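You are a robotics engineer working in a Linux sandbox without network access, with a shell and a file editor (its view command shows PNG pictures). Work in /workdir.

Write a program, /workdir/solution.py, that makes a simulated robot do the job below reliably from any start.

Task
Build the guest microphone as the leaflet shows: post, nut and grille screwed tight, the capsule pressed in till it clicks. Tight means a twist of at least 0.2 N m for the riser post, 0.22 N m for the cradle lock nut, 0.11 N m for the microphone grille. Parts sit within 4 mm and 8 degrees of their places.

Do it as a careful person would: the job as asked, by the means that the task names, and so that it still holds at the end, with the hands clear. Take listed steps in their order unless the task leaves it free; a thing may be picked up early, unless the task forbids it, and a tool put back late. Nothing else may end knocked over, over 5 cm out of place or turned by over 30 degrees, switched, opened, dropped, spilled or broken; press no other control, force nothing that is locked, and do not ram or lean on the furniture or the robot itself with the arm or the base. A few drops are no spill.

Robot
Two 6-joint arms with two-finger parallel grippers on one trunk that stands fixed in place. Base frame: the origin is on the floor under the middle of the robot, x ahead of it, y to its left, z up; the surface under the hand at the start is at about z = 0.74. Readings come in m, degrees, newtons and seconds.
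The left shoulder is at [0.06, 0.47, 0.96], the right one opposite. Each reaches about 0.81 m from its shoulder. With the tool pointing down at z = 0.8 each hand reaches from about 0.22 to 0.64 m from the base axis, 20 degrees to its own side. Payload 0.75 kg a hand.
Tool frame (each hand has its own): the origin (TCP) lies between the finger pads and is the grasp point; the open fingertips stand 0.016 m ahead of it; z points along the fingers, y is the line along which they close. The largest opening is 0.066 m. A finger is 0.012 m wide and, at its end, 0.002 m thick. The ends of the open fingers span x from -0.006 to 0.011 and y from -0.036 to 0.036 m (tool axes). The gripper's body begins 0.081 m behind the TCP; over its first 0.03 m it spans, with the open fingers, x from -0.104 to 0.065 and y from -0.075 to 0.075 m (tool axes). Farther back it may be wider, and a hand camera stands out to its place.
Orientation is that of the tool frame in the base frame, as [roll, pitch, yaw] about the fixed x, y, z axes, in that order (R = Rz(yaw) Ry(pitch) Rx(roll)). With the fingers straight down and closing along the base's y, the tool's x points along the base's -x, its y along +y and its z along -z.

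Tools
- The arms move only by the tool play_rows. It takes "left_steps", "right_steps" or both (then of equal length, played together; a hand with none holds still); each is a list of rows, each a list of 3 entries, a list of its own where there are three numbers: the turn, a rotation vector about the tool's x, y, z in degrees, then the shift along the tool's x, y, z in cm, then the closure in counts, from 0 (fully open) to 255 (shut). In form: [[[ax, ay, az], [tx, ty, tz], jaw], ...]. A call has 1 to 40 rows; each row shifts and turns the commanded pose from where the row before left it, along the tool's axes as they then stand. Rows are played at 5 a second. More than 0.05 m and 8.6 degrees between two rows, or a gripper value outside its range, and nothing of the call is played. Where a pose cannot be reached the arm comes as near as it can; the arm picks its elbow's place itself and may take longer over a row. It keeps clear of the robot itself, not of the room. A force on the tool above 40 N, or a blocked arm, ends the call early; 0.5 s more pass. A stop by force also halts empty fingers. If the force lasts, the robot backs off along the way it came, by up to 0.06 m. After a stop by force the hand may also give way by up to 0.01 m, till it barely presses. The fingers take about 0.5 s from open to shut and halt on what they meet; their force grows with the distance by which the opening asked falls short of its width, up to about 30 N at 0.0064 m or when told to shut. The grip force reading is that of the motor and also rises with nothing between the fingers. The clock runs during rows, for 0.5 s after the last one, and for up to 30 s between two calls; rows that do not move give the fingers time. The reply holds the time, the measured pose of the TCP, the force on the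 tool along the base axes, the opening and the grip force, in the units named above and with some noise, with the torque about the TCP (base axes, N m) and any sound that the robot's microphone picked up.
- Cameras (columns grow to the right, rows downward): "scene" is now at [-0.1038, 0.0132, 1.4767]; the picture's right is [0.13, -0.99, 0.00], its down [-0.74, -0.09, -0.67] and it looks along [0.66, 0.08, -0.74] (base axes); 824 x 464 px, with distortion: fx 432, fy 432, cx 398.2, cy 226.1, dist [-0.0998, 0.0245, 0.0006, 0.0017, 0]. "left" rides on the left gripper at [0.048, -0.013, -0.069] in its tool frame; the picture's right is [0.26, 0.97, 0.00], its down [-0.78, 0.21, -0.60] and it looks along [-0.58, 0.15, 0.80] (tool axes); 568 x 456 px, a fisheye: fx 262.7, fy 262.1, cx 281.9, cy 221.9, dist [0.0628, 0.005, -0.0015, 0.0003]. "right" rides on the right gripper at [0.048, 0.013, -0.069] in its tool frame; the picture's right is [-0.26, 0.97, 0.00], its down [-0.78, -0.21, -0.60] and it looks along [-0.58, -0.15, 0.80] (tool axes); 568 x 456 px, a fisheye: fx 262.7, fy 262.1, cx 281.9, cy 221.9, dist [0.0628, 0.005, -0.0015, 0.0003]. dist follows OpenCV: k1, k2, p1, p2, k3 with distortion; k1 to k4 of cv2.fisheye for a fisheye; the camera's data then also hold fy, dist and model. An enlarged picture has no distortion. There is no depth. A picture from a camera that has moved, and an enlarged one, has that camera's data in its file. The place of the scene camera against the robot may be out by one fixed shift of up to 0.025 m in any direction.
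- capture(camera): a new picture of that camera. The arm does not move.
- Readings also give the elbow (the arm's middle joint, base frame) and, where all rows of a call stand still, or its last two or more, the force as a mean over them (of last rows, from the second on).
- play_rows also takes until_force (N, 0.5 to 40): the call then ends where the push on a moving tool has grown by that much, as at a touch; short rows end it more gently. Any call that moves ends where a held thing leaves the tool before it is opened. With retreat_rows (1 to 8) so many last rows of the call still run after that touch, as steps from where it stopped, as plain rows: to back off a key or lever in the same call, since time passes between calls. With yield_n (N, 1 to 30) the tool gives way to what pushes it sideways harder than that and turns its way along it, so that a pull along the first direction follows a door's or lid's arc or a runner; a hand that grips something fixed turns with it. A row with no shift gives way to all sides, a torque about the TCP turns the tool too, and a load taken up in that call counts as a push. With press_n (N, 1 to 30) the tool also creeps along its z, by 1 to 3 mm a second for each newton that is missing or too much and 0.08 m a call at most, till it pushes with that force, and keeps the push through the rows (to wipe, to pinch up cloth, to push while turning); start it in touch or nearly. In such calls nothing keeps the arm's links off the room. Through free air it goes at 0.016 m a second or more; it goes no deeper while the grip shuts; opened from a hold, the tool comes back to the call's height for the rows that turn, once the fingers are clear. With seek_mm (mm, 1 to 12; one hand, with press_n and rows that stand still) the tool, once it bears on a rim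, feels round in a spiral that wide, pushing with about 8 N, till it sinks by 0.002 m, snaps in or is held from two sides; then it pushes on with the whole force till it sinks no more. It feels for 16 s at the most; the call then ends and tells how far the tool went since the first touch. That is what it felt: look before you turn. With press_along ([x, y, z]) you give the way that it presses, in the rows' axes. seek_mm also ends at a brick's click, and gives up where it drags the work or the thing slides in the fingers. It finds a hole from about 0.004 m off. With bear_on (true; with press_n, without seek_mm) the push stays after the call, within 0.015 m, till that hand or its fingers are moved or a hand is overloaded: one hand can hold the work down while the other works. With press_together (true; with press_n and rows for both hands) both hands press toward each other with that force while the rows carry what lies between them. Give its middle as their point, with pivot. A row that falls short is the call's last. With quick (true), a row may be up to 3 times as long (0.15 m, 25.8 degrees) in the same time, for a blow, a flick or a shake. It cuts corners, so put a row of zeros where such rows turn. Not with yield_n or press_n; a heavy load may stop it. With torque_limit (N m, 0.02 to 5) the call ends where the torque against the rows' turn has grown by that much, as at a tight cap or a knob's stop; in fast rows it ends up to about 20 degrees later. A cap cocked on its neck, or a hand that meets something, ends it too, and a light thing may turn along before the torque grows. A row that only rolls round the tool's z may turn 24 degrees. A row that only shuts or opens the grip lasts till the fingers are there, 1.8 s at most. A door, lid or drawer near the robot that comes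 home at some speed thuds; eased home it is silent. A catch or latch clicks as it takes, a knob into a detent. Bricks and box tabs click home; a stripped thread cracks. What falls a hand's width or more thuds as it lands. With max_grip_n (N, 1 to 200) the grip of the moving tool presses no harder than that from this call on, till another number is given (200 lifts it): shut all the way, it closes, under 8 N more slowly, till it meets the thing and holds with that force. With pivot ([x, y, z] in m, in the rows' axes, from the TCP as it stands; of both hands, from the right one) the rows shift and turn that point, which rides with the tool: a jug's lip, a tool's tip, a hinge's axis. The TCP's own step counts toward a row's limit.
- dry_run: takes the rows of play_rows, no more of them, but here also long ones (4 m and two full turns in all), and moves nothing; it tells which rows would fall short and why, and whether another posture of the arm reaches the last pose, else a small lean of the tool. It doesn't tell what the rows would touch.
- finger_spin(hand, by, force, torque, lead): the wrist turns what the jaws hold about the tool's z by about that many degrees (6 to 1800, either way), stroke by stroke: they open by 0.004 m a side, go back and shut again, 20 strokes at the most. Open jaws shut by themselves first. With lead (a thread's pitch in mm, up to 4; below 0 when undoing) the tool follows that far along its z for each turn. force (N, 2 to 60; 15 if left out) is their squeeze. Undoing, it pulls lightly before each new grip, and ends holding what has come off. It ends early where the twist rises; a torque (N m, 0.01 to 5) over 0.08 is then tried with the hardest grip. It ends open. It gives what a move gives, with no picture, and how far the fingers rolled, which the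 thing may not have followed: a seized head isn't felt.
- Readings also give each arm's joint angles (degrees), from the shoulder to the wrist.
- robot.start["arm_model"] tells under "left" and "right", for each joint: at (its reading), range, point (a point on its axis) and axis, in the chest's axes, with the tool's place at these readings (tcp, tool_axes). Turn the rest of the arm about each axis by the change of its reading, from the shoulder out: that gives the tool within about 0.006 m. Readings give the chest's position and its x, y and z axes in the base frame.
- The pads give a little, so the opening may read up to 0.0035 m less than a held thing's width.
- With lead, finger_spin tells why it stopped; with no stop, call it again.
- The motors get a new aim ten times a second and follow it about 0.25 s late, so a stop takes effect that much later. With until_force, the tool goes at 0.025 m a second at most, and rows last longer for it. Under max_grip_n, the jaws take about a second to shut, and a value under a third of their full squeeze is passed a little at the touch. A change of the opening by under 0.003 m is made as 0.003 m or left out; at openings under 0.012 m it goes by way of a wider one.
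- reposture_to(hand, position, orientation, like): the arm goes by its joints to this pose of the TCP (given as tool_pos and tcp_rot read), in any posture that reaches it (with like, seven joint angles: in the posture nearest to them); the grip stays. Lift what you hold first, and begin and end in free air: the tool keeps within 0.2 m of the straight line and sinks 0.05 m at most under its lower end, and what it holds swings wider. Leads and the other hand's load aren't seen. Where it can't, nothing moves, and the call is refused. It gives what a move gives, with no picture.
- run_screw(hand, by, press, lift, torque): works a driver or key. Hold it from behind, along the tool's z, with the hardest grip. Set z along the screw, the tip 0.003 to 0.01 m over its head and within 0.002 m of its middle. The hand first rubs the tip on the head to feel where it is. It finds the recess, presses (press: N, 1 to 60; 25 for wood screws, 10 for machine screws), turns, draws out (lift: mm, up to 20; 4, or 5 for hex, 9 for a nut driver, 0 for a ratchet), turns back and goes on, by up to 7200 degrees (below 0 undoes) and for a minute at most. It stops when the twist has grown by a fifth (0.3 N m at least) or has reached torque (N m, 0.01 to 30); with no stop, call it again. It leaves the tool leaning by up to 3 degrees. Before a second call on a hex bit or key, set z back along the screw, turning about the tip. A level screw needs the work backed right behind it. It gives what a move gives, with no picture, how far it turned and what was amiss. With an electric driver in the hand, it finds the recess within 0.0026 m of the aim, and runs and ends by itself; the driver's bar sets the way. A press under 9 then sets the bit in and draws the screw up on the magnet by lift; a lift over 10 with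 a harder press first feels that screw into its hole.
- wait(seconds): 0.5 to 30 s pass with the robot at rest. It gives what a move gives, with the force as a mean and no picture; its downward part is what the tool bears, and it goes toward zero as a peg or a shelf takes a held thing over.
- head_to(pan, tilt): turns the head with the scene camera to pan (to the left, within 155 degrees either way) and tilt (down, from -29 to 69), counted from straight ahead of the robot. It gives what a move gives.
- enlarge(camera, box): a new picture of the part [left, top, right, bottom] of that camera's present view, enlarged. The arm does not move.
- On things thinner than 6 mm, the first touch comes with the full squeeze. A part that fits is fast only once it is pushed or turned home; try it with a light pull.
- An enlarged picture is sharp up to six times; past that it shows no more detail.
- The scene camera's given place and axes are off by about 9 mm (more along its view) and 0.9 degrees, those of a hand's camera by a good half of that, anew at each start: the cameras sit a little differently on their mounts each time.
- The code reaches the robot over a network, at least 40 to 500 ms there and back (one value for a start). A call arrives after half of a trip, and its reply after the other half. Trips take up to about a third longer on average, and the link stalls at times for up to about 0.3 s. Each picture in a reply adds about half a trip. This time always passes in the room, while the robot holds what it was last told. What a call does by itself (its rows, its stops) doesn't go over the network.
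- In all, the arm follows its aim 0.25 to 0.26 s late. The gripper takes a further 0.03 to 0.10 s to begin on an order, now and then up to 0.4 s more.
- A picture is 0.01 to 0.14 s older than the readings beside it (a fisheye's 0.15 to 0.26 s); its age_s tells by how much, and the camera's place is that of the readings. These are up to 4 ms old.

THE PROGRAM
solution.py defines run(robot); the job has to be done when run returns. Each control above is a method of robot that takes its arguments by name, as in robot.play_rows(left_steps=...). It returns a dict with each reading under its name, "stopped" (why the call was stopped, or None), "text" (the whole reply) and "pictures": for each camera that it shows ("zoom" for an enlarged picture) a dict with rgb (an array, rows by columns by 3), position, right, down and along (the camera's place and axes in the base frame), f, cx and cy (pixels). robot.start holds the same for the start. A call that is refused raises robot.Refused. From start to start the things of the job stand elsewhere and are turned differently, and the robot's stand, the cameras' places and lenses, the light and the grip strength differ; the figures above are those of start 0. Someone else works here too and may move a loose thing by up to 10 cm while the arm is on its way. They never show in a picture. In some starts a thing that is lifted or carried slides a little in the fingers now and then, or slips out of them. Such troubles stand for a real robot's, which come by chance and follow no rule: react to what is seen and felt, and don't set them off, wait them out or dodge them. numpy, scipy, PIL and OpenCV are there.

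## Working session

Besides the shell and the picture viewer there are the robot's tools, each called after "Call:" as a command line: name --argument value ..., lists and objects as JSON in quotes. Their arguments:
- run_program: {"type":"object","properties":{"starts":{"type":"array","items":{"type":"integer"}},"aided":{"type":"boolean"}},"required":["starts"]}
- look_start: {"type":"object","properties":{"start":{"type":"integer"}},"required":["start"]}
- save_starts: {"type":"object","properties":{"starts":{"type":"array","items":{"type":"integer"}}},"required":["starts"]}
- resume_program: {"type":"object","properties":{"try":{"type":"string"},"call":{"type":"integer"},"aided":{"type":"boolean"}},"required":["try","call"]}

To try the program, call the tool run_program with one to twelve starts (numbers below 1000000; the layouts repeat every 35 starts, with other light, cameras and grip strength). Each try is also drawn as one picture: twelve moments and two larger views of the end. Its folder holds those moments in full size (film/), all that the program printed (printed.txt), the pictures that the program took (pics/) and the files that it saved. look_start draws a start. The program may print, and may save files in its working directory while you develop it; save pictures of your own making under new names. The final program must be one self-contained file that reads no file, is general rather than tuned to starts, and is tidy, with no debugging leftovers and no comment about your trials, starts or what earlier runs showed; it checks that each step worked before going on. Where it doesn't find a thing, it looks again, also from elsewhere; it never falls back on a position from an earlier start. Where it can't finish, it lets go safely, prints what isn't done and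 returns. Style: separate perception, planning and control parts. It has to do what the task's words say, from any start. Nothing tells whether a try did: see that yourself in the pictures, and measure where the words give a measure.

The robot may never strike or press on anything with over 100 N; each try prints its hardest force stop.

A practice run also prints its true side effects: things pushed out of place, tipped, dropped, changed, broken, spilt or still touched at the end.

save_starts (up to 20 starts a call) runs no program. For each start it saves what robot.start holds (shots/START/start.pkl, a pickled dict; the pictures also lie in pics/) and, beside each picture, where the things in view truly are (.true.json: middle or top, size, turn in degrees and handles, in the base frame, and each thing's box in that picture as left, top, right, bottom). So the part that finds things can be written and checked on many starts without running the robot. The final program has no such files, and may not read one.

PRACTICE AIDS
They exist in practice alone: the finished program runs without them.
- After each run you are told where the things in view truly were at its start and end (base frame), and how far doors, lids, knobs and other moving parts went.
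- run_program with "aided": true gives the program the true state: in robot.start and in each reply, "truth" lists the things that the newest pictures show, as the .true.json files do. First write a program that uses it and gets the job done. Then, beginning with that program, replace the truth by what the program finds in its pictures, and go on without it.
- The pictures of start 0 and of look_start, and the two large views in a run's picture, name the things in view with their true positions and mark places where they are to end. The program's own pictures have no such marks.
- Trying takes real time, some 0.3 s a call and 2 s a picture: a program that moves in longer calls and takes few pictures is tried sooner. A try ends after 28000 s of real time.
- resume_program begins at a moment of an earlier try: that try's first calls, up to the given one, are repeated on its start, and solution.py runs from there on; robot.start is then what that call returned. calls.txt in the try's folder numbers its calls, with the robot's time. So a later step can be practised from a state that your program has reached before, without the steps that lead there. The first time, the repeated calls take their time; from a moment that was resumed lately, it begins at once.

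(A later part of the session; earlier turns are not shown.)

```bash
cd /workdir/dev/src; cat a_*.py b_*.py c_*.py
```

```text
"""Builds the guest microphone with two arms and three cameras.

The file has five parts: geometry, the models of the parts and of the robot,
perception, planning and control. The job itself comes last.

Lengths are in metres and angles in degrees, save the drawings of the parts,
which are in millimetres. The frame of all world poses is the base frame as
pinned to the parts board, whose top is the plane z = BOARD_Z.
"""
import heapq
import itertools
from functools import cache, cached_property

import cv2
import numpy as np
from scipy.spatial import ConvexHull, cKDTree
from scipy.spatial.transform import Rotation

cv2.setNumThreads(1)


# =============================================================================
# Geometry
# =============================================================================

MM = 0.001
UP = np.array([0.0, 0.0, 1.0])


def unit(v):
    return v / (np.linalg.norm(v, axis=-1, keepdims=True) + 1e-12)


def rot_z(angle):
    c, s = np.cos(np.radians(angle)), np.sin(np.radians(angle))
    return np.array([[c, -s, 0], [s, c, 0], [0, 0, 1.0]])


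def rot_y(angle):
    c, s = np.cos(np.radians(angle)), np.sin(np.radians(angle))
    return np.array([[c, 0, s], [0, 1.0, 0], [-s, 0, c]])


def rot_vec(degrees):
    return cv2.Rodrigues(np.radians(np.asarray(degrees, float)))[0]


def vec_of(rotation):
    return Rotation.from_matrix(rotation).as_rotvec(degrees=True)


def rot_between(a, b):
    """The smallest rotation that takes the direction a to the direction b."""
    return rot_vec(unit(np.cross(a, b)) * angle_between(a, b))


def angle_between(a, b):
    return np.degrees(np.arctan2(np.linalg.norm(np.cross(a, b)), np.dot(a, b)))


def azimuth(v):
    return np.degrees(np.arctan2(v[1], v[0]))


def wrap(angle, period=360.0):
    return (angle + period / 2) % period - period / 2


def make_pose(place=(0, 0, 0), rotation=None):
    pose = np.eye(4)
    pose[:3, 3] = place
    if rotation is not None:
        pose[:3, :3] = rotation
    return pose


def inverse(pose):
    return make_pose(-pose[:3, :3].T @ pose[:3, 3], pose[:3, :3].T)


def apply(pose, points):
    return np.asarray(points) @ pose[:3, :3].T + pose[:3, 3]


def shifted(pose, by):
    return make_pose(pose[:3, 3] + by, pose[:3, :3])


def turned(pose, rotation, about):
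    return make_pose(about + rotation @ (pose[:3, 3] - about), rotation @ pose[:3, :3])


def nudged(pose, twist):
    """The pose moved by a twist: a shift, then a turn about its origin, in world axes."""
    return make_pose(pose[:3, 3] + twist[:3], rot_vec(twist[3:]) @ pose[:3, :3])


def twist_between(a, b):
    return np.r_[b[:3, 3] - a[:3, 3], vec_of(b[:3, :3] @ a[:3, :3].T)]


def spread(shift, turn):
    """Standard deviations of a twist from those of its shift (mm) and turn (degrees)."""
    return np.r_[np.ones(3) * shift * MM, np.ones(3) * turn]


def spread_about(frame, origin, deviation):
    """The covariance of a twist about an origin, from its standard deviations in another frame."""
    axes = frame[:3, :3]
    lever = np.radians(np.cross(axes.T, origin - frame[:3, 3])).T
    root = np.block([[axes, lever], [0 * axes, axes]]) * deviation
    return root @ root.T


class Lathe:
    """A solid of revolution about a line parallel to z.

    The profile runs over the underside outward, up the flank and over the top
    inward, in rows of (radius, height, crease). A crease counts as an edge even
    where it is no silhouette.
    """

    def __init__(self, profile, at=(0, 0)):
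        profile = np.array(profile, float)
        self.r, self.z, self.crease = profile[:, 0] * MM, profile[:, 1] * MM, profile[:, 2]
        self.origin = np.array([at[0], at[1], 0]) * MM
        self.dr, self.dz = np.diff(self.r), np.diff(self.z)
        self.length = np.hypot(self.dr, self.dz)
        self.nr, self.nz = self.dz / self.length, -self.dr / self.length

    def corners(self, count=12):
        phi = np.arange(count) * 2 * np.pi / count
        ring = np.c_[np.cos(phi), np.sin(phi), 0 * phi]
        return (self.r[:, None, None] * ring + self.z[:, None, None] * UP).reshape(-1, 3) + self.origin

    def surface(self, step):
        counts = np.ceil(self.length / step).astype(int)
        k, along = np.repeat(np.arange(len(counts)), counts), fractions(counts)
        along -= 0.5 / counts[k]
        r, z = self.r[k] + along * self.dr[k], self.z[k] + along * self.dz[k]
        counts = np.ceil(2 * np.pi * r / step + 0.1).astype(int)
        r, z, phi = np.repeat(r, counts), np.repeat(z, counts), 2 * np.pi * fractions(counts)
        return np.c_[r * np.cos(phi), r * np.sin(phi), z] + self.origin

    def outline(self, eye, step):
        """Points, tangents, weights and small offsets into the open of the edges seen from eye."""
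        eye = eye - self.origin
        away, facing = np.hypot(eye[0], eye[1]) + 1e-9, np.arctan2(eye[1], eye[0])
        level = self.nr * self.r[:-1] - self.nz * (eye[2] - self.z[:-1])

        counts = np.where(self.r[1:-1] > 0, np.ceil(2 * np.pi * self.r[1:-1] / step).clip(16, 200), 0).astype(int)
        k = np.repeat(np.arange(1, len(self.r) - 1), counts)
        phi = 2 * np.pi * fractions(counts)
        front = [self.nr[j] * away * np.cos(phi) > level[j] for j in (k - 1, k)]
        convex = self.dr[k - 1] * self.dz[k] >= self.dz[k - 1] * self.dr[k]
        weight = np.where(front[0] & front[1], self.crease[k], (front[0] != front[1]) & convex)
        rim = np.c_[self.r[k], self.z[k], phi, np.sign(self.nr[k - 1] + self.nr[k]), weight, 0 * k + 1, 0 * k, 0 * k]

        cosine = level / (self.nr * away + 1e-12)
        counts = np.where((abs(cosine) < 1) & (self.nr > 0), np.round(self.length / step + 0.3), 0).astype(int)
        k, along = np.repeat(np.arange(len(counts)), counts), fractions(counts)
        flanks = [np.c_[self.r[k] + along * self.dr[k], self.z[k] + along * self.dz[k], side * np.arccos(cosine[k]),
                        0 * k + 1, 0 * k + 1, 0 * k, -self.nz[k], self.nr[k]] for side in (1, -1)]

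        r, z, phi, out, weight, t_round, t_out, t_up = np.vstack([rim[rim[:, 4] > 0]] + flanks).T[:, :, None]
        radial = np.c_[np.cos(phi + facing), np.sin(phi + facing), 0 * phi]
        tangent = t_round * radial[:, [1, 0, 2]] * [-1, 1, 0] + t_out * radial + t_up * UP
        return self.origin + r * radial + z * UP, tangent, weight[:, 0], 0.25 * MM * out * radial

    def depth(self, eye, rays):
        """For each ray the share of its length at which it first meets the solid."""
        eye = eye - self.origin
        x, y, z = rays.T[:, :, None]
        flat = abs(self.dz) < 1e-7
        with np.errstate(all="ignore"):
            t = (self.z[:-1][flat] - eye[2]) / z
            r = np.hypot(eye[0] + t * x, eye[1] + t * y)
            hits = [np.where((r - self.r[:-1][flat]) * (r - self.r[1:][flat]) <= 0, t, np.inf)]
            slope, low, high = (self.dr[~flat] / self.dz[~flat]), self.z[:-1][~flat], self.z[1:][~flat]
            r = self.r[:-1][~flat] + slope * (eye[2] - low)
            a = x * x + y * y - (slope * z) ** 2
            b = eye[0] * x + eye[1] * y - r * slope * z
            root = np.sqrt(b * b - a * (eye[0] ** 2 + eye[1] ** 2 - r * r))
            for t in ((-b - root) / a, (-b + root) / a):
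                hits.append(np.where((eye[2] + t * z - low) * (eye[2] + t * z - high) <= 0, t, np.inf))
        hits = np.hstack(hits)
        return np.where(hits > 0, hits, np.inf).min(axis=1)


class Hull:
    """A convex solid given by its corners; its edges count with the given weight."""

    def __init__(self, corners, weight=1.0):
        self.points, self.weight = np.array(corners, float) * MM, weight
        hull = ConvexHull(self.points)
        self.planes, self.faces = np.unique(hull.equations.round(7), axis=0), self.points[hull.simplices]
        edges = [(*np.delete(face, j), i, other) for i, face in enumerate(hull.simplices)
                 for j, other in enumerate(hull.neighbors[i])
                 if other > i and hull.equations[i, :3] @ hull.equations[other, :3] < 0.99]
        edges = np.array(edges)
        self.ends, self.sides = self.points[edges[:, :2]], hull.equations[edges[:, 2:]]

    def corners(self):
        return self.points

    def surface(self, step):
        count = int(np.ceil(np.ptp(self.points, axis=0).max() / step))
        shares = [(i, j, count - i - j) for i in range(count + 1) for j in range(count + 1 - i)]
        points = (np.array(shares) @ self.faces).reshape(-1, 3) / count
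        return points[np.unique(np.round(points / step * 1.5), axis=0, return_index=True)[1]]

    def outline(self, eye, step):
        ends = self.ends[(self.sides @ np.r_[eye, 1] > 0).any(axis=1) & (self.weight > 0)]
        span = ends[:, 1] - ends[:, 0]
        counts = np.ceil(np.linalg.norm(span, axis=1) / step).clip(1, 200).astype(int)
        k = np.repeat(np.arange(len(counts)), counts)
        points = ends[k, 0] + fractions(counts)[:, None] * span[k]
        return points, unit(span[k]), np.full(len(k), self.weight), 0 * points

    def depth(self, eye, rays):
        rate = rays @ self.planes[:, :3].T
        with np.errstate(all="ignore"):
            t = -(self.planes @ np.r_[eye, 1] + 0.1 * MM) / rate
        enter = np.where(rate < 0, t, 0).max(axis=1).clip(0)
        return np.where(enter < np.where(rate >= 0, t, np.inf).min(axis=1), enter, np.inf)


def fractions(counts):
    """For each count n the middles of n equal pieces of 0..1, all in one array."""
    first = np.repeat(np.cumsum(counts) - counts, counts)
    return (np.arange(counts.sum()) - first + 0.5) / np.repeat(counts, counts)


def block(x, y, z, weight=1.0):
    return Hull(list(itertools.product(x, y, z)), weight)


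class Shape:
    """The solids of one rigid thing."""

    def __init__(self, *solids):
        self.solids = solids
        self.corners = np.vstack([solid.corners() for solid in solids])
        self.low, self.high = self.corners.min(axis=0), self.corners.max(axis=0)
        self.middle = (self.low + self.high) / 2
        self.radius = np.linalg.norm(self.corners - self.middle, axis=1).max()

    @cached_property
    def cloud(self):
        return np.vstack([solid.surface(max(4 * MM, self.radius / 14)) for solid in self.solids])

    @cached_property
    def planes(self):
        """The faces of convex solids that enclose the shape, and where those of each solid begin."""
        hulls = [solid if isinstance(solid, Hull) else Hull(solid.corners(8) * 1.04 / MM) for solid in self.solids]
        return np.vstack([hull.planes for hull in hulls]), np.cumsum([0] + [len(hull.planes) for hull in hulls[:-1]])

    def distance(self, points):
        """A lower bound of each point's distance from the shape, below zero inside it."""
        planes, firsts = self.planes
        return np.maximum.reduceat(points @ planes[:, :3].T + planes[:, 3], firsts, axis=1).min(axis=1)

    def depth(self, eye, rays):
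        offset = self.middle - eye
        near = (unit(rays) @ offset) ** 2 > offset @ offset - (1.05 * self.radius) ** 2
        depth = np.full(len(rays), np.inf)
        if near.any():
            depth[near] = np.min([solid.depth(eye, rays[near]) for solid in self.solids], axis=0)
        return depth


class Body:
    """A shape at a pose in the world, which may ride on a carrier. A camera's mount has no shape."""

    def __init__(self, name, shape, pose, carrier=None):
        self.name, self.shape, self.carrier = name, shape, carrier
        self.pose = pose

    @property
    def pose(self):
        return self.placed(self.offset)

    @pose.setter
    def pose(self, pose):
        self.offset = inverse(self.carrier.pose) @ pose if self.carrier else pose

    def placed(self, offset):
        return self.carrier.pose @ offset if self.carrier else offset

    def ride(self, carrier):
        pose, self.carrier = self.pose, carrier
        self.pose = pose

    def chain(self):
        """The body and all that carry it."""
        return [self, *self.carrier.chain()] if self.carrier else [self]

    @property
    def place(self):
        return self.pose[:3, 3]

    @property
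    def axis(self):
        return self.pose[:3, 2]

    @property
    def middle(self):
        return apply(self.pose, self.shape.middle)

    def depth(self, eye, rays):
        pose = self.pose
        return self.shape.depth((eye - pose[:3, 3]) @ pose[:3, :3], rays @ pose[:3, :3])



# =============================================================================
# Models: the parts, the work place and the robot
# =============================================================================

TABLE_Z, BOARD_Z, FOOT_Z = 0.74, 0.75, 0.772


def tube(bore, radius, height, chamfer, at=(0, 0)):
    return Lathe([(bore, height / 2, 0), (bore, 0, 1), (radius - chamfer, 0, 0), (radius, chamfer, 0),
                  (radius, height - chamfer, 0), (radius - chamfer, height, 0), (bore, height, 1),
                  (bore, height / 2, 0)], at)


def bored_block(half, height, bore):
    return (block((-half, half), (-half, half), (0, height)),
            Lathe([(bore + 1, height, 0), (bore, height, 1), (bore, height - 5, 0)]))


SHAPES = {
    "board": Shape(block((-160, 160), (-400, 400), (-10, 0))),
    "foot": Shape(Lathe([(0, 0, 0), (72.5, 0, 0), (74.9, 2.5, 0), (74.9, 14.3, 0), (63.8, 21.1, 0.5), (0, 24, 0)]),
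                  Lathe([(3.8, 23.8, 0), (3.8, 42.8, 0), (2.6, 44, 0), (0, 44, 0)])),
    "post socket": Shape(*bored_block(20.9, 16, 12)),
    "barrel socket": Shape(*bored_block(24.9, 30, 13.3)),
    "capsule socket": Shape(*bored_block(17.9, 16, 8.2)),
    "washer": Shape(tube(4.25, 16.85, 9, 0.5)),
    "post": Shape(Lathe([(0, 10, 0), (4.3, 10, 0), (4.3, 0, 1), (10.4, 0, 0), (11, 0.6, 0), (11, 55.4, 0),
                         (10.4, 56, 0), (3.7, 56, 1), (3.7, 80.2, 0), (2.9, 81, 0), (0, 81, 0)])),
    "cradle": Shape(tube(4.15, 11.85, 11, 0.3), tube(16.95, 22.4, 18, 0.3, (56, 0)),
                    Lathe([(0, 0, 0), (20, 0, 0), (20, 8.9, 1), (0, 8.9, 0)], (-50, 0)),
                    block((8, 37), (-6.8, 6.8), (0, 8.9)), block((-35, -8), (-6.8, 6.8), (0, 8.9))),
    "nut": Shape(Lathe([(4, 6, 0), (4, 0, 1), (7.5, 0, 0), (7.5, 4.5, 0), (12.7, 4.5, 0), (12.7, 13, 1), (4, 13, 1),
                        (4, 6, 0)])),
    "bush": Shape(Lathe([(12.8, 12, 0), (12.8, 0, 1), (14.8, 0, 0), (15.4, 0.6, 0), (15.4, 16, 0), (20.8, 16, 0),
                         (21.4, 16.6, 0), (21.4, 24.4, 0), (20.8, 25, 0), (12.8, 25, 1), (12.8, 12, 0)])),
    "barrel": Shape(Lathe([(0, 0, 0), (11.1, 0, 0), (12.2, 1.1, 0), (12.2, 54, 0), (17.3, 54, 0), (18.35, 55, 0),
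                           (18.35, 61, 0), (17.3, 62, 0), (15.85, 62, 0), (15.85, 107.2, 0), (14.7, 108.3, 0),
                           (12.8, 108.3, 1), (12.8, 118, 1), (7.4, 118, 1), (7.4, 108, 0), (0, 108, 0)])),
    "flag": Shape(*bored_block(24.9, 32, 16.6)),
    "ring": Shape(tube(16.35, 19.9, 11, 0.4)),
    "capsule": Shape(Lathe([(0, 0, 0), (6.7, 0, 0), (7.3, 0.6, 0), (7.3, 8.8, 0), (11.4, 8.8, 1), (11.4, 27.7, 0),
                            (10.1, 29, 0), (0, 29, 0)])),
    "grille": Shape(Lathe([(0, 8, 0), (13, 8, 0), (13, 0, 1), (20.7, 0, 0), (20.7, 11.3, 0), (20.5, 11.5, 0),
                           (20.5, 36, 0), (19, 41, 0), (14, 45.7, 0), (0, 47.3, 0)])),
    "windscreen": Shape(Lathe([(0, 30, 0), (21, 30, 0), (21, 0, 1), (26, 0, 0), (28.9, 2.9, 0), (28.9, 34.3, 0),
                               (26, 43, 0), (19, 48.4, 0), (0, 51.6, 0)])),
}

# The colours of the parts against that of the board: means and spreads of the
# logarithms of red to green, of blue to green and of green.
RED, TEAL = ((0.6, 0.1, -0.7), (0.2, 0.2, 0.9)), ((-0.55, 0.2, -0.2), (0.25, 0.15, 1.0))
YELLOW, GOLD = ((0.05, -0.75, 0.1), (0.17, 0.35, 0.9)), ((0.12, -0.55, -0.1), (0.13, 0.3, 0.8))
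DARK, BRIGHT = ((-0.07, 0.15, -0.8), (0.08, 0.1, 0.55)), ((-0.07, 0.13, 0.1), (0.08, 0.1, 0.7))
TINTS = {"foot": DARK, "flag": TEAL, "bush": RED, "washer": RED, "ring": YELLOW, "cradle": DARK, "barrel": DARK,
         "capsule": GOLD, "windscreen": DARK, "grille": BRIGHT, "nut": DARK, "post": BRIGHT}

# What is fixed to the board, and where it stands from the middle of the board's top (mm).
FIXTURES = {"board": (0, 0), "post socket": (70, 220), "barrel socket": (70, -220), "capsule socket": (-70, -330)}


class Part:
    """How a part is built in.

    Its seat is at a place on its base. Above the seat, it hangs clear of all
    else from the height clear on, fits closely below the height guide, and a
    thread or a catch holds it up at the height stop. twist makes it tight (N m).
    """

    def __init__(self, base, place, clear, guide=None, stop=0, twist=0):
        self.base, self.place, self.twist = base, np.array(place) * MM, twist
        self.clear, self.guide, self.stop = clear * MM, (guide or clear) * MM, stop * MM


# The parts in the order of the leaflet.
PARTS = {
    "washer": Part("foot", (0, 0, 23.5), 20.5),
    "post": Part("foot", (0, 0, 32.5), 11.5, stop=5.5, twist=0.2),
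    "cradle": Part("post", (0, 0, 56), 25),
    "nut": Part("post", (0, 0, 67), 14, stop=8, twist=0.22),
    "bush": Part("cradle", (56, 0, 2), 16),
    "barrel": Part("bush", (0, 0, -29), 54),
    "flag": Part("barrel", (0, 0, 62), 56, 46.3),
    "ring": Part("barrel", (0, 0, 94), 24, 14.3),
    "capsule": Part("barrel", (0, 0, 109.2), 8.8, stop=3),
    "grille": Part("barrel", (0, 0, 108.3), 29.9, 9.7, stop=4, twist=0.11),
    "windscreen": Part("grille", (0, 0, 4), 43, 32),
}
PITCH = 1.25 * MM
CRADLE_YAW = -90.0

# The parts whose turn about their axis matters, with the angle after which they look the same.
PERIODS = {"cradle": 360, "flag": 90}
REVERSIBLE = ("washer", "flag", "ring")

# The hand frame has the tool's axes, with x = 0 in the middle of the fingertips.
HAND_IN_TOOL = np.array([3.1 * MM, 0, 0.7 * MM, 0, 0.3, 0])
FULL_GAP = 0.066


class Fingertip(Hull):
    """The wedge of a finger. Only the edges that start at its tip are real."""

    def __init__(self, corners):
        super().__init__(corners)
        real = (self.ends[:, :, 2] > 0).any(axis=1)
        self.ends, self.sides = self.ends[real], self.sides[real]


def finger(side):
    wedge = [(5, 0.1, 15.5), (5, 1, 15.5), (-5, 0.1, 15), (-5, 1, 15), (16, 5.8, -40), (16, 24.9, -38),
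             (-29.1, 6.7, -56), (-25, 24, -38)]
    root = [(x, y, z) for y in (8.5, 25)
            for x, z in ((14, -39), (22, -46), (25.5, -57), (22, -82), (-33, -82), (-33, -56))]
    return Shape(Fingertip(np.array(wedge) * [1, side, 1]), Hull(np.array(root) * [1, side, 1], 0))


FINGERS = {side: finger(side) for side in (1, -1)}


def palm(side):
    """The rail, the motor, the camera on its stalk and the housing opposite it."""
    rail = [(x, y * flip, z) for x, y in ((-32, 77), (20, 77), (30, 15)) for flip in (1, -1) for z in (-82, -106)]
    housing = [(x, y, z) for y in (-24, 24)
               for x, z in ((-30, -108), (-74, -100), (-116, -116), (-106, -148), (-30, -146))]
    camera = [(x, y - 13 * side, z) for y in (-12, 12) for x, z in ((25, -92), (36, -76), (52, -63), (65, -78), (54, -92))]
    return Shape(Hull(rail, 0), block((-32, 24), (-22, 22), (-225, -106), 0), Hull(housing, 0), Hull(camera, 0))


SIDES = {"left": 1, "right": -1}
PALMS = {hand: palm(side) for hand, side in SIDES.items()}
FOREARM = Shape(block((-45, 35), (-32, 32), (-110, 30), 0), block((-22, 22), (-22, 22), (-330, -110), 0))

UPPER_ARM, FOREARM_LENGTH, HAND_LENGTH = np.hypot(0.3, 0.06), 0.3, 0.1997
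ELBOW_OFFSET = np.degrees(np.arctan2(0.06, 0.3))
JOINT_LOW = np.array([-170, -100, 20, -165, 13, -165.0])
JOINT_HIGH = np.array([170, 68, 165, 165, 103, 165.0])


def shoulder(hand):
    return np.array([0.06, 0.47 * SIDES[hand], 0.96])


def links(hand, joints):
    """The poses of the forearm (at the wrist) and of the tool for the six joint angles."""
    waist, lift, elbow, roll, pitch, spin = joints
    forearm = rot_z(waist) @ rot_y(lift + elbow)
    wrist = shoulder(hand) + rot_z(waist) @ rot_y(lift + ELBOW_OFFSET)[:, 2] * UPPER_ARM + forearm[:, 2] * FOREARM_LENGTH
    forearm = forearm @ rot_z(roll)
    tool = forearm @ rot_y(pitch) @ rot_z(spin)
    return make_pose(wrist, forearm), make_pose(wrist + tool[:, 2] * HAND_LENGTH, tool)


def tool_pose(hand, joints):
    return links(hand, joints)[1]


def tool_joints(hand, pose):
    """The joint angles for a tool pose. Out of reach, the elbow comes out straight."""
    wrist = pose[:3, 3] - pose[:3, 2] * HAND_LENGTH - shoulder(hand)
    cosine = (wrist @ wrist - UPPER_ARM ** 2 - FOREARM_LENGTH ** 2) / (2 * UPPER_ARM * FOREARM_LENGTH)
    bend = np.arccos(min(max(cosine, -1), 1))
    lift = np.degrees(np.arctan2(np.hypot(wrist[0], wrist[1]), wrist[2]) - np.arctan2(
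        FOREARM_LENGTH * np.sin(bend), UPPER_ARM + FOREARM_LENGTH * np.cos(bend))) - ELBOW_OFFSET
    waist, elbow = azimuth(wrist), np.degrees(bend) + ELBOW_OFFSET
    rest = (rot_z(waist) @ rot_y(lift + elbow)).T @ pose[:3, :3]
    return np.array([waist, lift, elbow, azimuth(rest[:, 2]), angle_between(rest[:, 2], UP),
                     azimuth([-rest[2, 0], rest[2, 1]])])


def joint_margin(joints):
    return np.minimum(joints - JOINT_LOW, JOINT_HIGH - joints).min()


def leaning(place, heading, lean, roll=0.0):
    """A hand pose whose fingers lean from straight down toward a heading."""
    return make_pose(place, rot_z(heading) @ rot_y(180 - lean) @ rot_z(roll))


def finger_bodies(pose, gap, carrier=None):
    return [Body("finger", shape, pose @ make_pose([0, side * gap / 2, 0]), carrier) for side, shape in FINGERS.items()]


class World:
    """What stands where. A part that is built in rides on its base, and so all of them on the foot."""

    def __init__(self, board_place):
        self.bodies = {name: Body(name, SHAPES[name], make_pose(board_place + np.r_[at, 0] * MM))
                       for name, at in FIXTURES.items()}
        self.built = []

    def __getitem__(self, name):
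        return self.bodies[name]

    def __contains__(self, name):
        return name in self.bodies

    def put(self, name, pose):
        self.bodies[name] = Body(name, SHAPES[name], pose)

    def forget(self, name):
        self.bodies.pop(name, None)

    def others(self, *names):
        return [body for name, body in self.bodies.items() if name not in names]

    def outside(self, points):
        """How far each point lies beyond the edge of the board."""
        board = self["board"]
        return (abs(points - board.place) - board.shape.high)[..., :2].max(axis=-1)

    def ground(self, points, margin=0.0):
        """The height of the board or the table under each point."""
        return np.where(self.outside(points) < margin, BOARD_Z, TABLE_Z)

    def over_foot(self, points):
        return np.linalg.norm((points - self["foot"].place)[..., :2], axis=-1) < 0.066 if "foot" in self else False

    def likelihood(self, body):
        """How readily a loose part is believed to lie as it does: upright, on the board and in no other thing."""
        cloud = apply(body.pose, body.shape.cloud)
        if any((other.shape.distance(apply(inverse(other.pose), cloud)) < -3 * MM).mean() > 0.15
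               for other in self.others("board", body.name)):
            return 0.0
        odd = 0.03 * (body.axis[2] < 0.999) + 0.05 * (body.axis[2] < -0.2)
        return (1 - odd) / (1 + (max(self.outside(body.middle), 0) / 0.16) ** 2)

    def seat(self, name):
        """The pose in which a part belongs."""
        base = self[PARTS[name].base]
        yaw = azimuth(self["cradle"].pose[:, 0]) if name == "flag" else CRADLE_YAW
        return make_pose(apply(base.pose, PARTS[name].place), rot_between(UP, base.axis) @ rot_z(yaw))

    def misfit(self, name):
        """How a part lies against its seat: sideways, in height, in tilt and in its turn about the axis."""
        local = inverse(self.seat(name)) @ self[name].pose
        middle = apply(local, SHAPES[name].middle * UP)
        turn = wrap(azimuth(local[:, 0]), PERIODS[name]) if name in PERIODS else 0.0
        return np.hypot(middle[0], middle[1]), local[2, 3], angle_between(local[:3, 2], UP), turn

    def engaged(self, name):
        """Whether a part stands straight on the way to its seat, and far enough along it to be guided."""
        sideways, height, tilt, _ = self.misfit(name)
        return sideways < 3 * MM and tilt < 5 and -3 * MM < height < PARTS[name].guide - 2.5 * MM

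    def play(self):
        """The spreads of the things in the microphone that can shift or turn without a hand on them."""
        play = {"foot": spread([2, 2, 0.01], 0.001), "cradle": spread(0.05, [0.2, 0.2, 2]),
                "bush": spread([0.6, 0.6, 0.1], 0.1), "barrel": spread([0.8, 0.8, 0.2], [0.8, 0.8, 0.01]),
                "flag": spread([0.3, 0.3, 0.1], [0.1, 0.1, 2])}
        return {self[name]: play[name] for name in play if name in self.built or name == "foot" and name in self}


class Grip:
    """Where the fingers may take a part: on the line through x (mm) along its axis, at some heights (mm).

    The first height is the best. headings are the ways that the hand may face
    about that line, by default all. A makeshift grip only serves to move the part.
    A soft part is only pinched, by so many millimetres.
    """

    def __init__(self, width, heights, x=0, headings=range(0, 360, 12), makeshift=False, pinch=0):
        self.width, self.heights, self.x = width * MM, np.array(heights) * MM, x * MM
        self.headings, self.makeshift, self.pinch = headings, makeshift, pinch * MM


GRIPS = {
    "washer": [Grip(33.7, (7, 9, 11), pinch=3)],
    "post": [Grip(22, (38, 46, 30)), Grip(22, (20, 9), makeshift=True), Grip(7.4, (66,), makeshift=True)],
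    "cradle": [Grip(23.7, (8, 10.5), 0, (0, 180, 15, -15, 165, -165))],
    "nut": [Grip(25.4, (10, 12))],
    "bush": [Grip(42.8, (21.5,), pinch=3)],
    "barrel": [Grip(31.7, (88, 98, 76))],
    "flag": [Grip(49.8, (18, 25), 0, (0, 90, 180, 270))],
    "ring": [Grip(39.8, (8, 10.5))],
    "capsule": [Grip(22.8, (21, 24))],
    "grille": [Grip(41, (22, 30))],
    "windscreen": [Grip(57.8, (24, 31), pinch=4)],
}
# The grips by which a part that is built in is swivelled about its axis.
SWIVEL_GRIPS = {"cradle": [Grip(44.8, (12,), 56), Grip(40, (6,), -50)], "flag": GRIPS["flag"]}
GRIP_POINT = np.array([0, 0, 10 * MM])


@cache
def resting_poses(name):
    """The poses in which a part rests on the plane z = 0, the upright one first."""
    shape = SHAPES[name]
    section = np.unique(shape.corners[:, 1:].round(5), axis=0)
    hull, poses = ConvexHull(section), []
    for (first, last), (y, z, offset) in zip(hull.simplices, hull.equations):
        along = (section[[first, last]] - shape.middle[1:]) @ [-z, y]
        if y > -1e-6 and along.min() < -MM < MM < along.max() and np.ptp(along) > 5.5 * MM:
            tip = rot_y(angle_between([0, y, z], -UP)) @ rot_z(-90 if y > 1e-6 else 0)
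            middle = tip @ shape.middle
            poses.append(make_pose([-middle[0], -middle[1], -offset], tip))
    return sorted((pose for pose in poses if pose[2, 2] > -0.99 or name not in REVERSIBLE), key=lambda pose: -pose[2, 2])
```

```bash
cd /workdir/dev/src; cat d_*.py e_*.py f_*.py
```

```text
# =============================================================================
# Perception: pictures, and fitting shapes to their edges
# =============================================================================

def camera_pose(picture):
    axes = np.array([picture["right"], picture["down"], picture["along"]]).T
    return make_pose(picture["position"], Rotation.from_matrix(axes).as_matrix())


class View:
    """One picture with its lens. Pictures from one stand of a camera share a mount."""

    def __init__(self, picture, mount, board_tone=None):
        self.mount, self.rgb, self.board_tone = mount, picture["rgb"], board_tone
        self.model, self.dist = picture.get("model"), picture.get("dist")
        self.focal = np.array([picture["f"], picture.get("fy", picture["f"])])
        self.centre = np.array([picture["cx"], picture["cy"]]) - 0.5
        self.size = np.array(self.rgb.shape[1::-1])
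        self.tone = cv2.GaussianBlur(self.rgb.astype(np.float32) + 25, (0, 0), 0.7)
        self.grain = float(np.median(np.linalg.norm(np.diff(np.log(self.tone[::4]), axis=1), axis=2)))
        self.edge_maps = {}
        self.middle, corner = self.rays([self.size / 2, self.size * 0]) @ mount.pose[:3, :3]
        self.field = 1.1 * angle_between(self.middle, corner)

    def project(self, points):
        x, y, z = np.moveaxis(apply(inverse(self.mount.pose), points), -1, 0)
        k = self.dist
        if self.model == "fisheye":
            off = np.hypot(x, y) + 1e-12
            t = np.arctan2(off, z)
            scale = t * np.polyval([k[3], k[2], k[1], k[0], 1], t * t) / off
            x, y = x * scale, y * scale
        else:
            x, y = x / np.maximum(z, 1e-4), y / np.maximum(z, 1e-4)
            if self.model == "radial":
                rr = np.minimum(x * x + y * y, 4.0)
                gain = np.polyval([k[4], k[1], k[0], 1], rr)
                x, y = (x * gain + 2 * k[2] * x * y + k[3] * (rr + 2 * x * x),
                        y * gain + 2 * k[3] * x * y + k[2] * (rr + 2 * y * y))
        return np.stack([x, y], axis=-1) * self.focal + self.centre

    def rays(self, pixels):
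        """Unit directions in the world through the given pixels."""
        flat = ((np.reshape(pixels, (-1, 2)) - self.centre) / self.focal).astype(float)
        if self.model == "fisheye":
            seen = np.linalg.norm(flat, axis=1)
            t = seen.copy()
            for _ in range(8):
                t = seen / np.polyval([*self.dist[::-1], 1], t * t)
            local = np.c_[unit(flat) * np.sin(t)[:, None], np.cos(t)]
        else:
            if self.model == "radial":
                flat = cv2.undistortPoints(flat[:, None], np.eye(3), np.asarray(self.dist, float))[:, 0]
            local = unit(np.c_[flat, np.ones(len(flat))])
        return local @ self.mount.pose[:3, :3].T

    def on_plane(self, pixels, height):
        rays = self.rays(pixels)
        return self.mount.place + rays * ((height - self.mount.place[2]) / np.minimum(rays[:, 2], -1e-3))[:, None]

    def shows(self, pixels, margin=3):
        inside = ((pixels > margin) & (pixels < self.size - 1 - margin)).all(axis=-1)
        if self.model == "fisheye":
            inside &= np.linalg.norm(pixels - self.centre, axis=-1) < 1.08 * self.focal[0]
        return inside

    def may_show(self, body):
        offset = body.middle - self.mount.place
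        span = np.degrees(np.arcsin(min(body.shape.radius / np.linalg.norm(offset), 1)))
        return span == 90 or angle_between(offset, self.mount.pose[:3, :3] @ self.middle) < self.field + span

    def pixel_size(self, points):
        return np.linalg.norm(points - self.mount.place, axis=-1) / self.focal[0]

    def sample(self, image, pixels):
        return cv2.remap(image, pixels.astype(np.float32), None, cv2.INTER_LINEAR, borderMode=cv2.BORDER_REPLICATE)

    def balance(self, board):
        """Takes the colour of the board as the one that others are measured against."""
        pixels = self.project(twist_grid((0, 0.14, 0.01), (1, 0.38, 0.01))[:, :3] + board.place)
        tone = np.log(self.sample(self.tone, pixels[self.shows(pixels)][None])[0])
        self.board_tone = np.median(tone[tone[:, 1] >= np.percentile(tone[:, 1], 30)], axis=0)

    def clarity(self, strength):
        return strength ** 2 / (strength ** 2 + (0.015 + 2 * self.grain) ** 2)

    def edge_map(self, cell):
        """For eight directions, how clearly an edge across it runs through each cell of pixels."""
        if cell not in self.edge_maps:
            gx, gy = (cv2.Sobel(np.log(self.tone), cv2.CV_32F, *d, scale=0.125) for d in ((1, 0), (0, 1)))
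            xx, xy, yy = (cv2.transform(a * b, np.ones((1, 3))) for a, b in ((gx, gx), (gx, gy), (gy, gy)))
            along, across = cv2.GaussianBlur(xx - yy, (0, 0), 1), cv2.GaussianBlur(2 * xy, (0, 0), 1)
            strength = np.hypot(along, across) + 1e-9
            clear, maps = self.clarity(np.sqrt(strength) * 0.7), []
            for angle in np.arange(8) * np.pi / 4:
                match = (float(np.cos(angle)) * along + float(np.sin(angle)) * across) / strength
                wide = cv2.dilate(clear * np.maximum(match, 0) ** 2, np.ones((cell | 1, cell | 1)))
                maps.append(np.pad(cv2.GaussianBlur(wide[::cell, ::cell], (0, 0), 0.7), 1))
            self.edge_maps[cell] = np.array(maps)
        return self.edge_maps[cell]


class Outline:
    """The edge points of some bodies that a view should show."""

    def __init__(self, view, bodies, blockers, spacing):
        self.view, self.bodies = view, bodies
        eye, pieces = view.mount.place, [np.zeros((0, 11))]
        for index, body in enumerate(bodies):
            if view.may_show(body):
                pose = body.pose
                turn = pose[:3, :3].T
                step = min(spacing * view.pixel_size(body.middle), body.shape.radius / 5)
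                for solid in body.shape.solids:
                    points, tangents, weights, offsets = solid.outline(apply(inverse(pose), eye), step)
                    pieces.append(np.c_[apply(pose, points), tangents @ turn, offsets @ turn, weights,
                                        np.full(len(points), index)])
        rows = np.vstack(pieces)
        rows = rows[view.shows(view.project(rows[:, :3]))]
        for body in filter(view.may_show, dict.fromkeys([*bodies, *blockers])):
            rays = rows[:, :3] + rows[:, 6:9] - eye
            rows = rows[body.depth(eye, rays) > 1 - 0.8 * MM / np.linalg.norm(rays, axis=1)]
        self.points, self.weights, self.owner = rows[:, :3], rows[:, 9], rows[:, 10].astype(int)
        self.pixels = view.project(self.points)
        self.by_shift = np.stack([(view.project(self.points + 1e-5 * e) - self.pixels) / 1e-5 for e in np.eye(3)], 2)
        self.along = unit(np.einsum("nij,nj->ni", self.by_shift, rows[:, 3:6]))
        self.across = self.along[:, ::-1] * [1, -1]

    def flow(self, body):
        """How the pixels move with a twist of a body or a camera's mount, and of all that ride on it."""
        sign = np.array([body in each.chain() for each in self.bodies], float)[self.owner] - (body is self.view.mount)
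        by_turn = np.radians(np.cross((self.points - body.place)[:, None], self.by_shift))
        return np.concatenate([self.by_shift, by_turn], axis=2) * sign[:, None, None]

    def edges(self, reach):
        """Offsets and clarity of the clearest picture edges across each point, within reach pixels."""
        steps = np.arange(-reach - 2, reach + 3.0)
        line = self.pixels[:, None] + steps[:, None] * self.across[:, None]
        tone = sum(self.view.sample(self.view.tone, line + k * self.along[:, None]) for k in (-1.5, 0, 1.5)) / 3
        slope = np.linalg.norm(tone[:, 2:] - tone[:, :-2], axis=2) / 2
        left, middle, right = slope[:, :-2], slope[:, 1:-1], slope[:, 2:]
        peaks = np.where((middle > left) & (middle >= right), middle, 0) / tone[:, 2:-2].mean(axis=2)
        offsets = steps[2:-2] + 0.5 * (left - right) / np.minimum(left - 2 * middle + right, -1e-6)
        best = np.argsort(-peaks, axis=1)[:, :3]
        peaks = np.take_along_axis(peaks, best, 1)
        return np.take_along_axis(offsets, best, 1), self.view.clarity(peaks) * np.sqrt(peaks / (peaks[:, :1] + 1e-9))

    def slack(self):
        """How far in pixels a true edge may lie from the drawn one."""
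        return np.hypot(0.6, 0.2 * MM / self.view.pixel_size(self.points))

    def support(self):
        """For each point, how well the picture bears it out (0 to 1)."""
        if len(self.points) == 0:
            return np.zeros(0)
        slack = 1.5 * self.slack()[:, None]
        offsets, clarity = self.edges(int(np.ceil(2 * slack.max())))
        return (clarity * np.exp(-0.5 * (offsets / slack) ** 2)).max(axis=1)

    def quality(self):
        return float(self.support() @ self.weights / (self.weights.sum() + 3))

    def scan(self, body, twists, cell):
        """How well the outline would lie on picture edges after each of many twists of the body."""
        maps = self.view.edge_map(cell)
        moved = (self.pixels[..., None] + self.flow(body) @ twists.T) / cell + 1.5
        column = moved[:, 0].clip(0, maps.shape[2] - 1).astype(int)
        row = moved[:, 1].clip(0, maps.shape[1] - 1).astype(int)
        way = np.round(np.arctan2(self.across[:, 1], self.across[:, 0]) / (np.pi / 8)).astype(int) % 8
        return self.weights @ maps[way[:, None], row, column] / (self.weights.sum() + 3)


def fit(views, bodies, blockers, free, reach, spacing=5.0, priors=None):
    """Moves the free bodies and mounts till the outlines of the bodies lie on picture edges.

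    free maps each to the spread of its offset about its prior, by default its present
    offset. reach is how far the outlines may be off at first. Returns the covariance
    of each one's twist.
    """
    movers = sorted(free, key=lambda body: -len(body.chain()))
    priors = [(priors or {}).get(body, body.offset) for body in movers]
    stiffness = np.zeros((6 * len(movers),) * 2)
    for i, body in enumerate(movers):
        stiffness[6 * i:6 * i + 6, 6 * i:6 * i + 6] = information(free[body])
    normal, last = stiffness, False
    while not last:
        last = reach <= 0.6 * MM
        terms = []
        for view in views:
            outline = Outline(view, bodies, blockers, spacing)
            if len(outline.points):
                slack = outline.slack()
                width = np.maximum(slack, 0.5 * reach / view.pixel_size(outline.points)).clip(0, 25)
                offsets, clarity = outline.edges(int(np.ceil(2.2 * np.percentile(width, 90))))
                flow = np.hstack([np.einsum("ni,nij->nj", outline.across, outline.flow(body)) for body in movers])
                terms.append((flow, offsets, clarity * outline.weights[:, None], slack, width))
        if not terms:
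            break
        flow, offsets, clarity, slack, width = (np.concatenate(column) for column in zip(*terms))
        strayed = np.concatenate([twist_between(body.placed(prior), body.pose) for prior, body in zip(priors, movers)])
        twist = np.zeros(len(strayed))
        for narrowing in (1, 0.85, 0.7, 0.55, 0.45):
            scale = np.maximum(slack, width * narrowing)[:, None]
            weights = clarity * np.exp(-0.5 * ((offsets - (flow @ twist)[:, None]) / scale) ** 2)
            pick = weights.argmax(axis=1)[:, None]
            weights = (np.take_along_axis(weights, pick, 1) / (2 * scale) ** 2)
            normal = stiffness + flow.T @ (flow * weights)
            twist = np.linalg.solve(normal, flow.T @ (np.take_along_axis(offsets, pick, 1) * weights)[:, 0]
                                    - stiffness @ strayed)
        for i, body in enumerate(movers):
            body.pose = nudged(body.pose, twist[6 * i:6 * i + 6])
        reach *= 0.45
    covariance = np.linalg.inv(normal)
    return {body: covariance[6 * i:6 * i + 6, 6 * i:6 * i + 6] for i, body in enumerate(movers)}


def information(deviation):
    """The inverse covariance of a twist, from six standard deviations or from a covariance."""
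    return np.diag(1 / np.maximum(deviation, 1e-6) ** 2) if np.ndim(deviation) == 1 else np.linalg.inv(deviation)


def twist_grid(*ranges):
    """All twists from (index, limit, step) ranges of their components."""
    axes = [np.arange(-int(limit / step), int(limit / step) + 1) * step for _, limit, step in ranges]
    twists = np.zeros((np.prod([len(axis) for axis in axes]), 6))
    twists[:, [index for index, _, _ in ranges]] = np.stack(np.meshgrid(*axes), axis=-1).reshape(-1, len(axes))
    return twists


def best_apart(scores, twists, apart, count):
    """The best few twists that differ from each other by at least the given twist."""
    scores, chosen = scores.copy(), []
    while len(chosen) < count and scores.max() > 0:
        chosen.append(scores.argmax())
        scores[(abs(twists - twists[chosen[-1]]) <= apart).all(axis=1)] = 0
    return chosen



def search(views, bodies, blockers, body, deviation, tries=5, samples=6000):
    """Finds one of the bodies, or the mount, anywhere within a wide spread. Returns the quality of the fit."""
    root = np.linalg.cholesky(np.linalg.inv(information(deviation)))
    draws = np.random.default_rng(0).normal(size=(samples, 6)) @ root.T
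    prior, offset, view, found = body.pose, body.offset, views[0], []
    outline = Outline(view, bodies, blockers, 10)
    if len(outline.points) < 5:
        return 0.0
    flow = outline.flow(body).reshape(-1, 6)
    metric = 2 * flow.T @ flow / len(flow)
    cell = int(np.clip(np.sqrt(np.trace(root.T @ metric @ root)) / 6, 2, 8))
    scores = outline.scan(body, 1.4 * draws, cell)
    while len(found) < tries and scores.max() > 0:
        twist = 1.4 * draws[scores.argmax()]
        apart = 1.4 * draws - twist
        scores[((apart @ metric) * apart).sum(axis=1) < (3 * cell) ** 2] = 0
        body.pose = nudged(prior, twist)
        near = Outline(view, bodies, blockers, 10)
        body.pose = nudged(body.pose, 0.3 * draws[near.scan(body, 0.3 * draws[:samples // 3], max(2, cell // 2)).argmax()])
        reach = 2 * cell * np.median(view.pixel_size(outline.points))
        for share in (1, 0.4):
            fit(views, bodies, blockers, {body: deviation}, share * reach, 7, {body: offset})
        found.append((quality(views, bodies, blockers), body.pose))
    best, body.pose = max(found, key=lambda entry: entry[0], default=(0.0, prior))
    return best


def quality(views, bodies, blockers):
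    outlines = [Outline(view, bodies, blockers, 5) for view in views]
    return sum(o.support() @ o.weights for o in outlines) / (sum(o.weights.sum() for o in outlines) + 3)


# =============================================================================
# Perception: where a hand truly is
# =============================================================================

class Calibration:
    """How a hand truly lies against its readings, learnt from where its camera finds itself.

    The errors are the zeros of the six joints, a twist of the arm's base and a
    twist of the hand on the wrist.
    """

    SPREAD = np.r_[np.full(6, 2.0), spread(15, 0.6), spread(1.5, 0.4)]
    NOISE = np.diag(spread(0.3, 0.08) ** 2)

    def __init__(self, hand):
        self.hand, self.sightings = hand, []
        self.camera = np.eye(4)
        self.covariance = np.diag(self.SPREAD ** 2)
        self.adopt(np.zeros(18))

    def adopt(self, errors):
        self.errors = errors
        self.base = nudged(make_pose(shoulder(self.hand)), errors[6:12]) @ make_pose(-shoulder(self.hand))
        self.wrist = nudged(np.eye(4), HAND_IN_TOOL + errors[12:])

    def links(self, joints):
        forearm, tool = links(self.hand, joints + self.errors[:6])
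        return self.base @ forearm, self.base @ tool @ self.wrist

    def pose(self, joints):
        return self.links(joints)[1]

    def joints(self, pose):
        return tool_joints(self.hand, inverse(self.base) @ pose @ inverse(self.wrist)) - self.errors[:6]

    def slope(self, joints):
        """How the camera's pose changes with each error."""
        errors, before, columns = self.errors, self.pose(joints) @ self.camera, []
        for change in np.diag(0.01 * self.SPREAD):
            self.adopt(errors + change)
            columns.append(twist_between(before, self.pose(joints) @ self.camera) / change.sum())
        self.adopt(errors)
        return np.array(columns).T

    def doubt(self, joints):
        """The covariance of the camera's pose."""
        slope = self.slope(joints)
        return slope @ self.covariance @ slope.T + self.NOISE

    def learn(self, joints, camera, covariance):
        """Takes in one more sighting. Recent ones count the most, and those far off the rest hardly."""
        self.sightings.append((joints, camera, np.linalg.inv(covariance + self.NOISE), self.slope(joints)))
        del self.sightings[8:-24]
        for round_ in range(4):
            normal = np.diag(self.SPREAD ** -2)
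            pull = -normal @ self.errors
            for age, (joints, camera, certainty, slope) in enumerate(reversed(self.sightings)):
                miss = twist_between(self.pose(joints) @ self.camera, camera)
                weight = certainty / (1 + age / 3) / (1 + (round_ > 1) * miss @ certainty @ miss / 30)
                normal, pull = normal + slope.T @ weight @ slope, pull + slope.T @ weight @ miss
            self.adopt(self.errors + np.linalg.solve(normal, pull))
        self.covariance = np.linalg.inv(normal)


# =============================================================================
# Perception: finding a part that may lie anywhere
# =============================================================================

def tint_match(view, name, tone):
    """How well colours of the picture suit a part, from 0 to 1."""
    mean, deviation = TINTS[name]
    red, green, blue = np.moveaxis(np.log(tone) - view.board_tone, -1, 0)
    return np.exp(-0.5 * (((np.stack([red - green, blue - green, green], -1) - mean) / deviation) ** 2).sum(axis=-1))


def belief(views, body, blockers):
    """How well the edges and the colours of the pictures bear out a part at its pose, from 0 to 1."""
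    matches = [np.zeros(1)]
    for view in views:
        eye, points = view.mount.place, apply(body.pose, body.shape.cloud)
        points = points[view.shows(view.project(points))]
        for other in filter(view.may_show, blockers):
            if other is not body:
                points = points[other.depth(eye, points - eye) > 1]
        if len(points):
            matches.append(tint_match(view, body.name, view.sample(view.tone, view.project(points)[None])[0]))
    return quality(views, [body], blockers) * min(1, np.concatenate(matches).mean() / 0.22)


def leads(view, world, known, name, count):
    """Pixels with scores, about which edges in a part's colour run both ways and nothing known explains them."""
    cell = 4
    open_ = cv2.dilate(tint_match(view, name, view.tone[::cell, ::cell]), np.ones((3, 3)))
    for body in filter(view.may_show, known):
        for solid in body.shape.solids:
            hull = cv2.convexHull((view.project(apply(body.pose, solid.corners())) / cell).round().astype(np.int32))
            cv2.polylines(open_, [hull], True, 0, 2)
            if body.name not in ("board", "foot"):
                cv2.fillConvexPoly(open_, hull, 0)
    pixels = cell * np.indices(open_.shape)[::-1].reshape(2, -1).T
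    places = view.on_plane(pixels, BOARD_Z + 0.02)
    outside = world.outside(places).clip(0)
    size = 0.55 * SHAPES[name].radius / np.median(view.pixel_size(places))
    edges = np.array([cv2.GaussianBlur(way[1:-1, 1:-1] * open_, (0, 0), size / cell) for way in view.edge_map(cell)])
    scores = np.sqrt(edges[:4] * edges[4:]).mean(axis=0).ravel() / (1 + (outside / 0.06) ** 2)
    scores *= (scores > 0.004) & (outside < 0.25)
    return [(scores[k], pixels[k]) for k in best_apart(scores, pixels, 2.2 * size, count)]


def guesses(view, name, pixel, rest):
    """The likeliest poses, with scores, of a part that rests in a certain way about a pixel."""
    shape = SHAPES[name]
    size = float(view.pixel_size(view.on_plane(pixel, BOARD_Z))[0])
    cell = int(np.clip(2.5 * MM / size, 3, 7))
    twists = twist_grid(*((axis, shape.radius + 2 * MM, 0.8 * cell * size) for axis in (0, 1)))
    period = PERIODS.get(name, 0) if abs(rest[2, 2]) > 0.99 else 360
    height = apply(rest, shape.middle)[2]
    place, found = view.on_plane(pixel, BOARD_Z + height)[0] - height * UP, []
    for yaw in np.linspace(0, period, int(np.radians(period) * shape.radius / (8 * MM)) + 1, endpoint=False):
        body = Body(name, shape, make_pose(place, rot_z(yaw)) @ rest)
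        scores = Outline(view, [body], [], 2 * cell).scan(body, twists, cell)
        found.append((scores.max(), nudged(body.pose, twists[scores.argmax()])))
    return sorted(found, key=lambda guess: -guess[0])


def rest_on_ground(world, body, eye):
    """Slides a part along the line of sight till it bears on the table, the board or the foot."""
    ray, cloud = body.middle - eye, apply(body.pose, body.shape.cloud)
    for level in (TABLE_Z, BOARD_Z, FOOT_Z):
        shift = ray * (level - apply(body.pose, body.shape.corners)[:, 2].min()) / min(ray[2], -1e-3)
        ground = np.where(world.over_foot(cloud + shift), FOOT_Z, world.ground(cloud + shift, -3 * MM))
        if (ground - (cloud + shift)[:, 2]).max() < 4 * MM:
            break
    body.pose = shifted(body.pose, shift)


def match_part(view, world, known, name, pixel, tries):
    """The belief in a part that is placed where it best explains the picture about a pixel, and its pose."""
    by_rest = [guesses(view, name, pixel, rest) for rest in resting_poses(name)]
    options = sorted(itertools.chain(*by_rest), key=lambda guess: -guess[0])
    blockers, results = [body for body in known if body.name != "board"], []
    flat, any_way = spread([4, 4, 0.1], [0.1, 0.1, 6]), spread([5, 5, 0.5], [15, 15, 6])
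    for (_, pose), deviation in [*((guess, flat) for guess in options[:tries]), (by_rest[0][0], flat),
                                 (by_rest[0][0], any_way), (options[0], any_way)]:
        body = Body(name, SHAPES[name], pose)
        rest_on_ground(world, body, view.mount.place)
        if deviation is flat or abs(world.outside(body.middle)) < body.shape.radius:
            search([view], [body], blockers, body, deviation, 1 if deviation is flat else 3, 1500)
            rest_on_ground(world, body, view.mount.place)
            fit([view], [body], blockers, {body: deviation / 3}, MM)
            share = view.shows(view.project(apply(body.pose, body.shape.corners))).mean() * world.likelihood(body)
            results.append((share * belief([view], body, blockers), body.pose))
    return max(results, key=lambda result: result[0])


def find_part(views, world, known, name, tries=6):
    """The belief in the likeliest pose of a part in any of the views, and that pose."""
    best = 0.0, None
    options = [(score, view, pixel) for view in views for score, pixel in leads(view, world, known, name, tries)]
    for _, view, pixel in sorted(options, key=lambda option: -option[0])[:tries]:
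        best = max(best, match_part(view, world, known, name, pixel, 3), key=lambda result: result[0])
        if best[0] > 0.7:
            break
    return best
```

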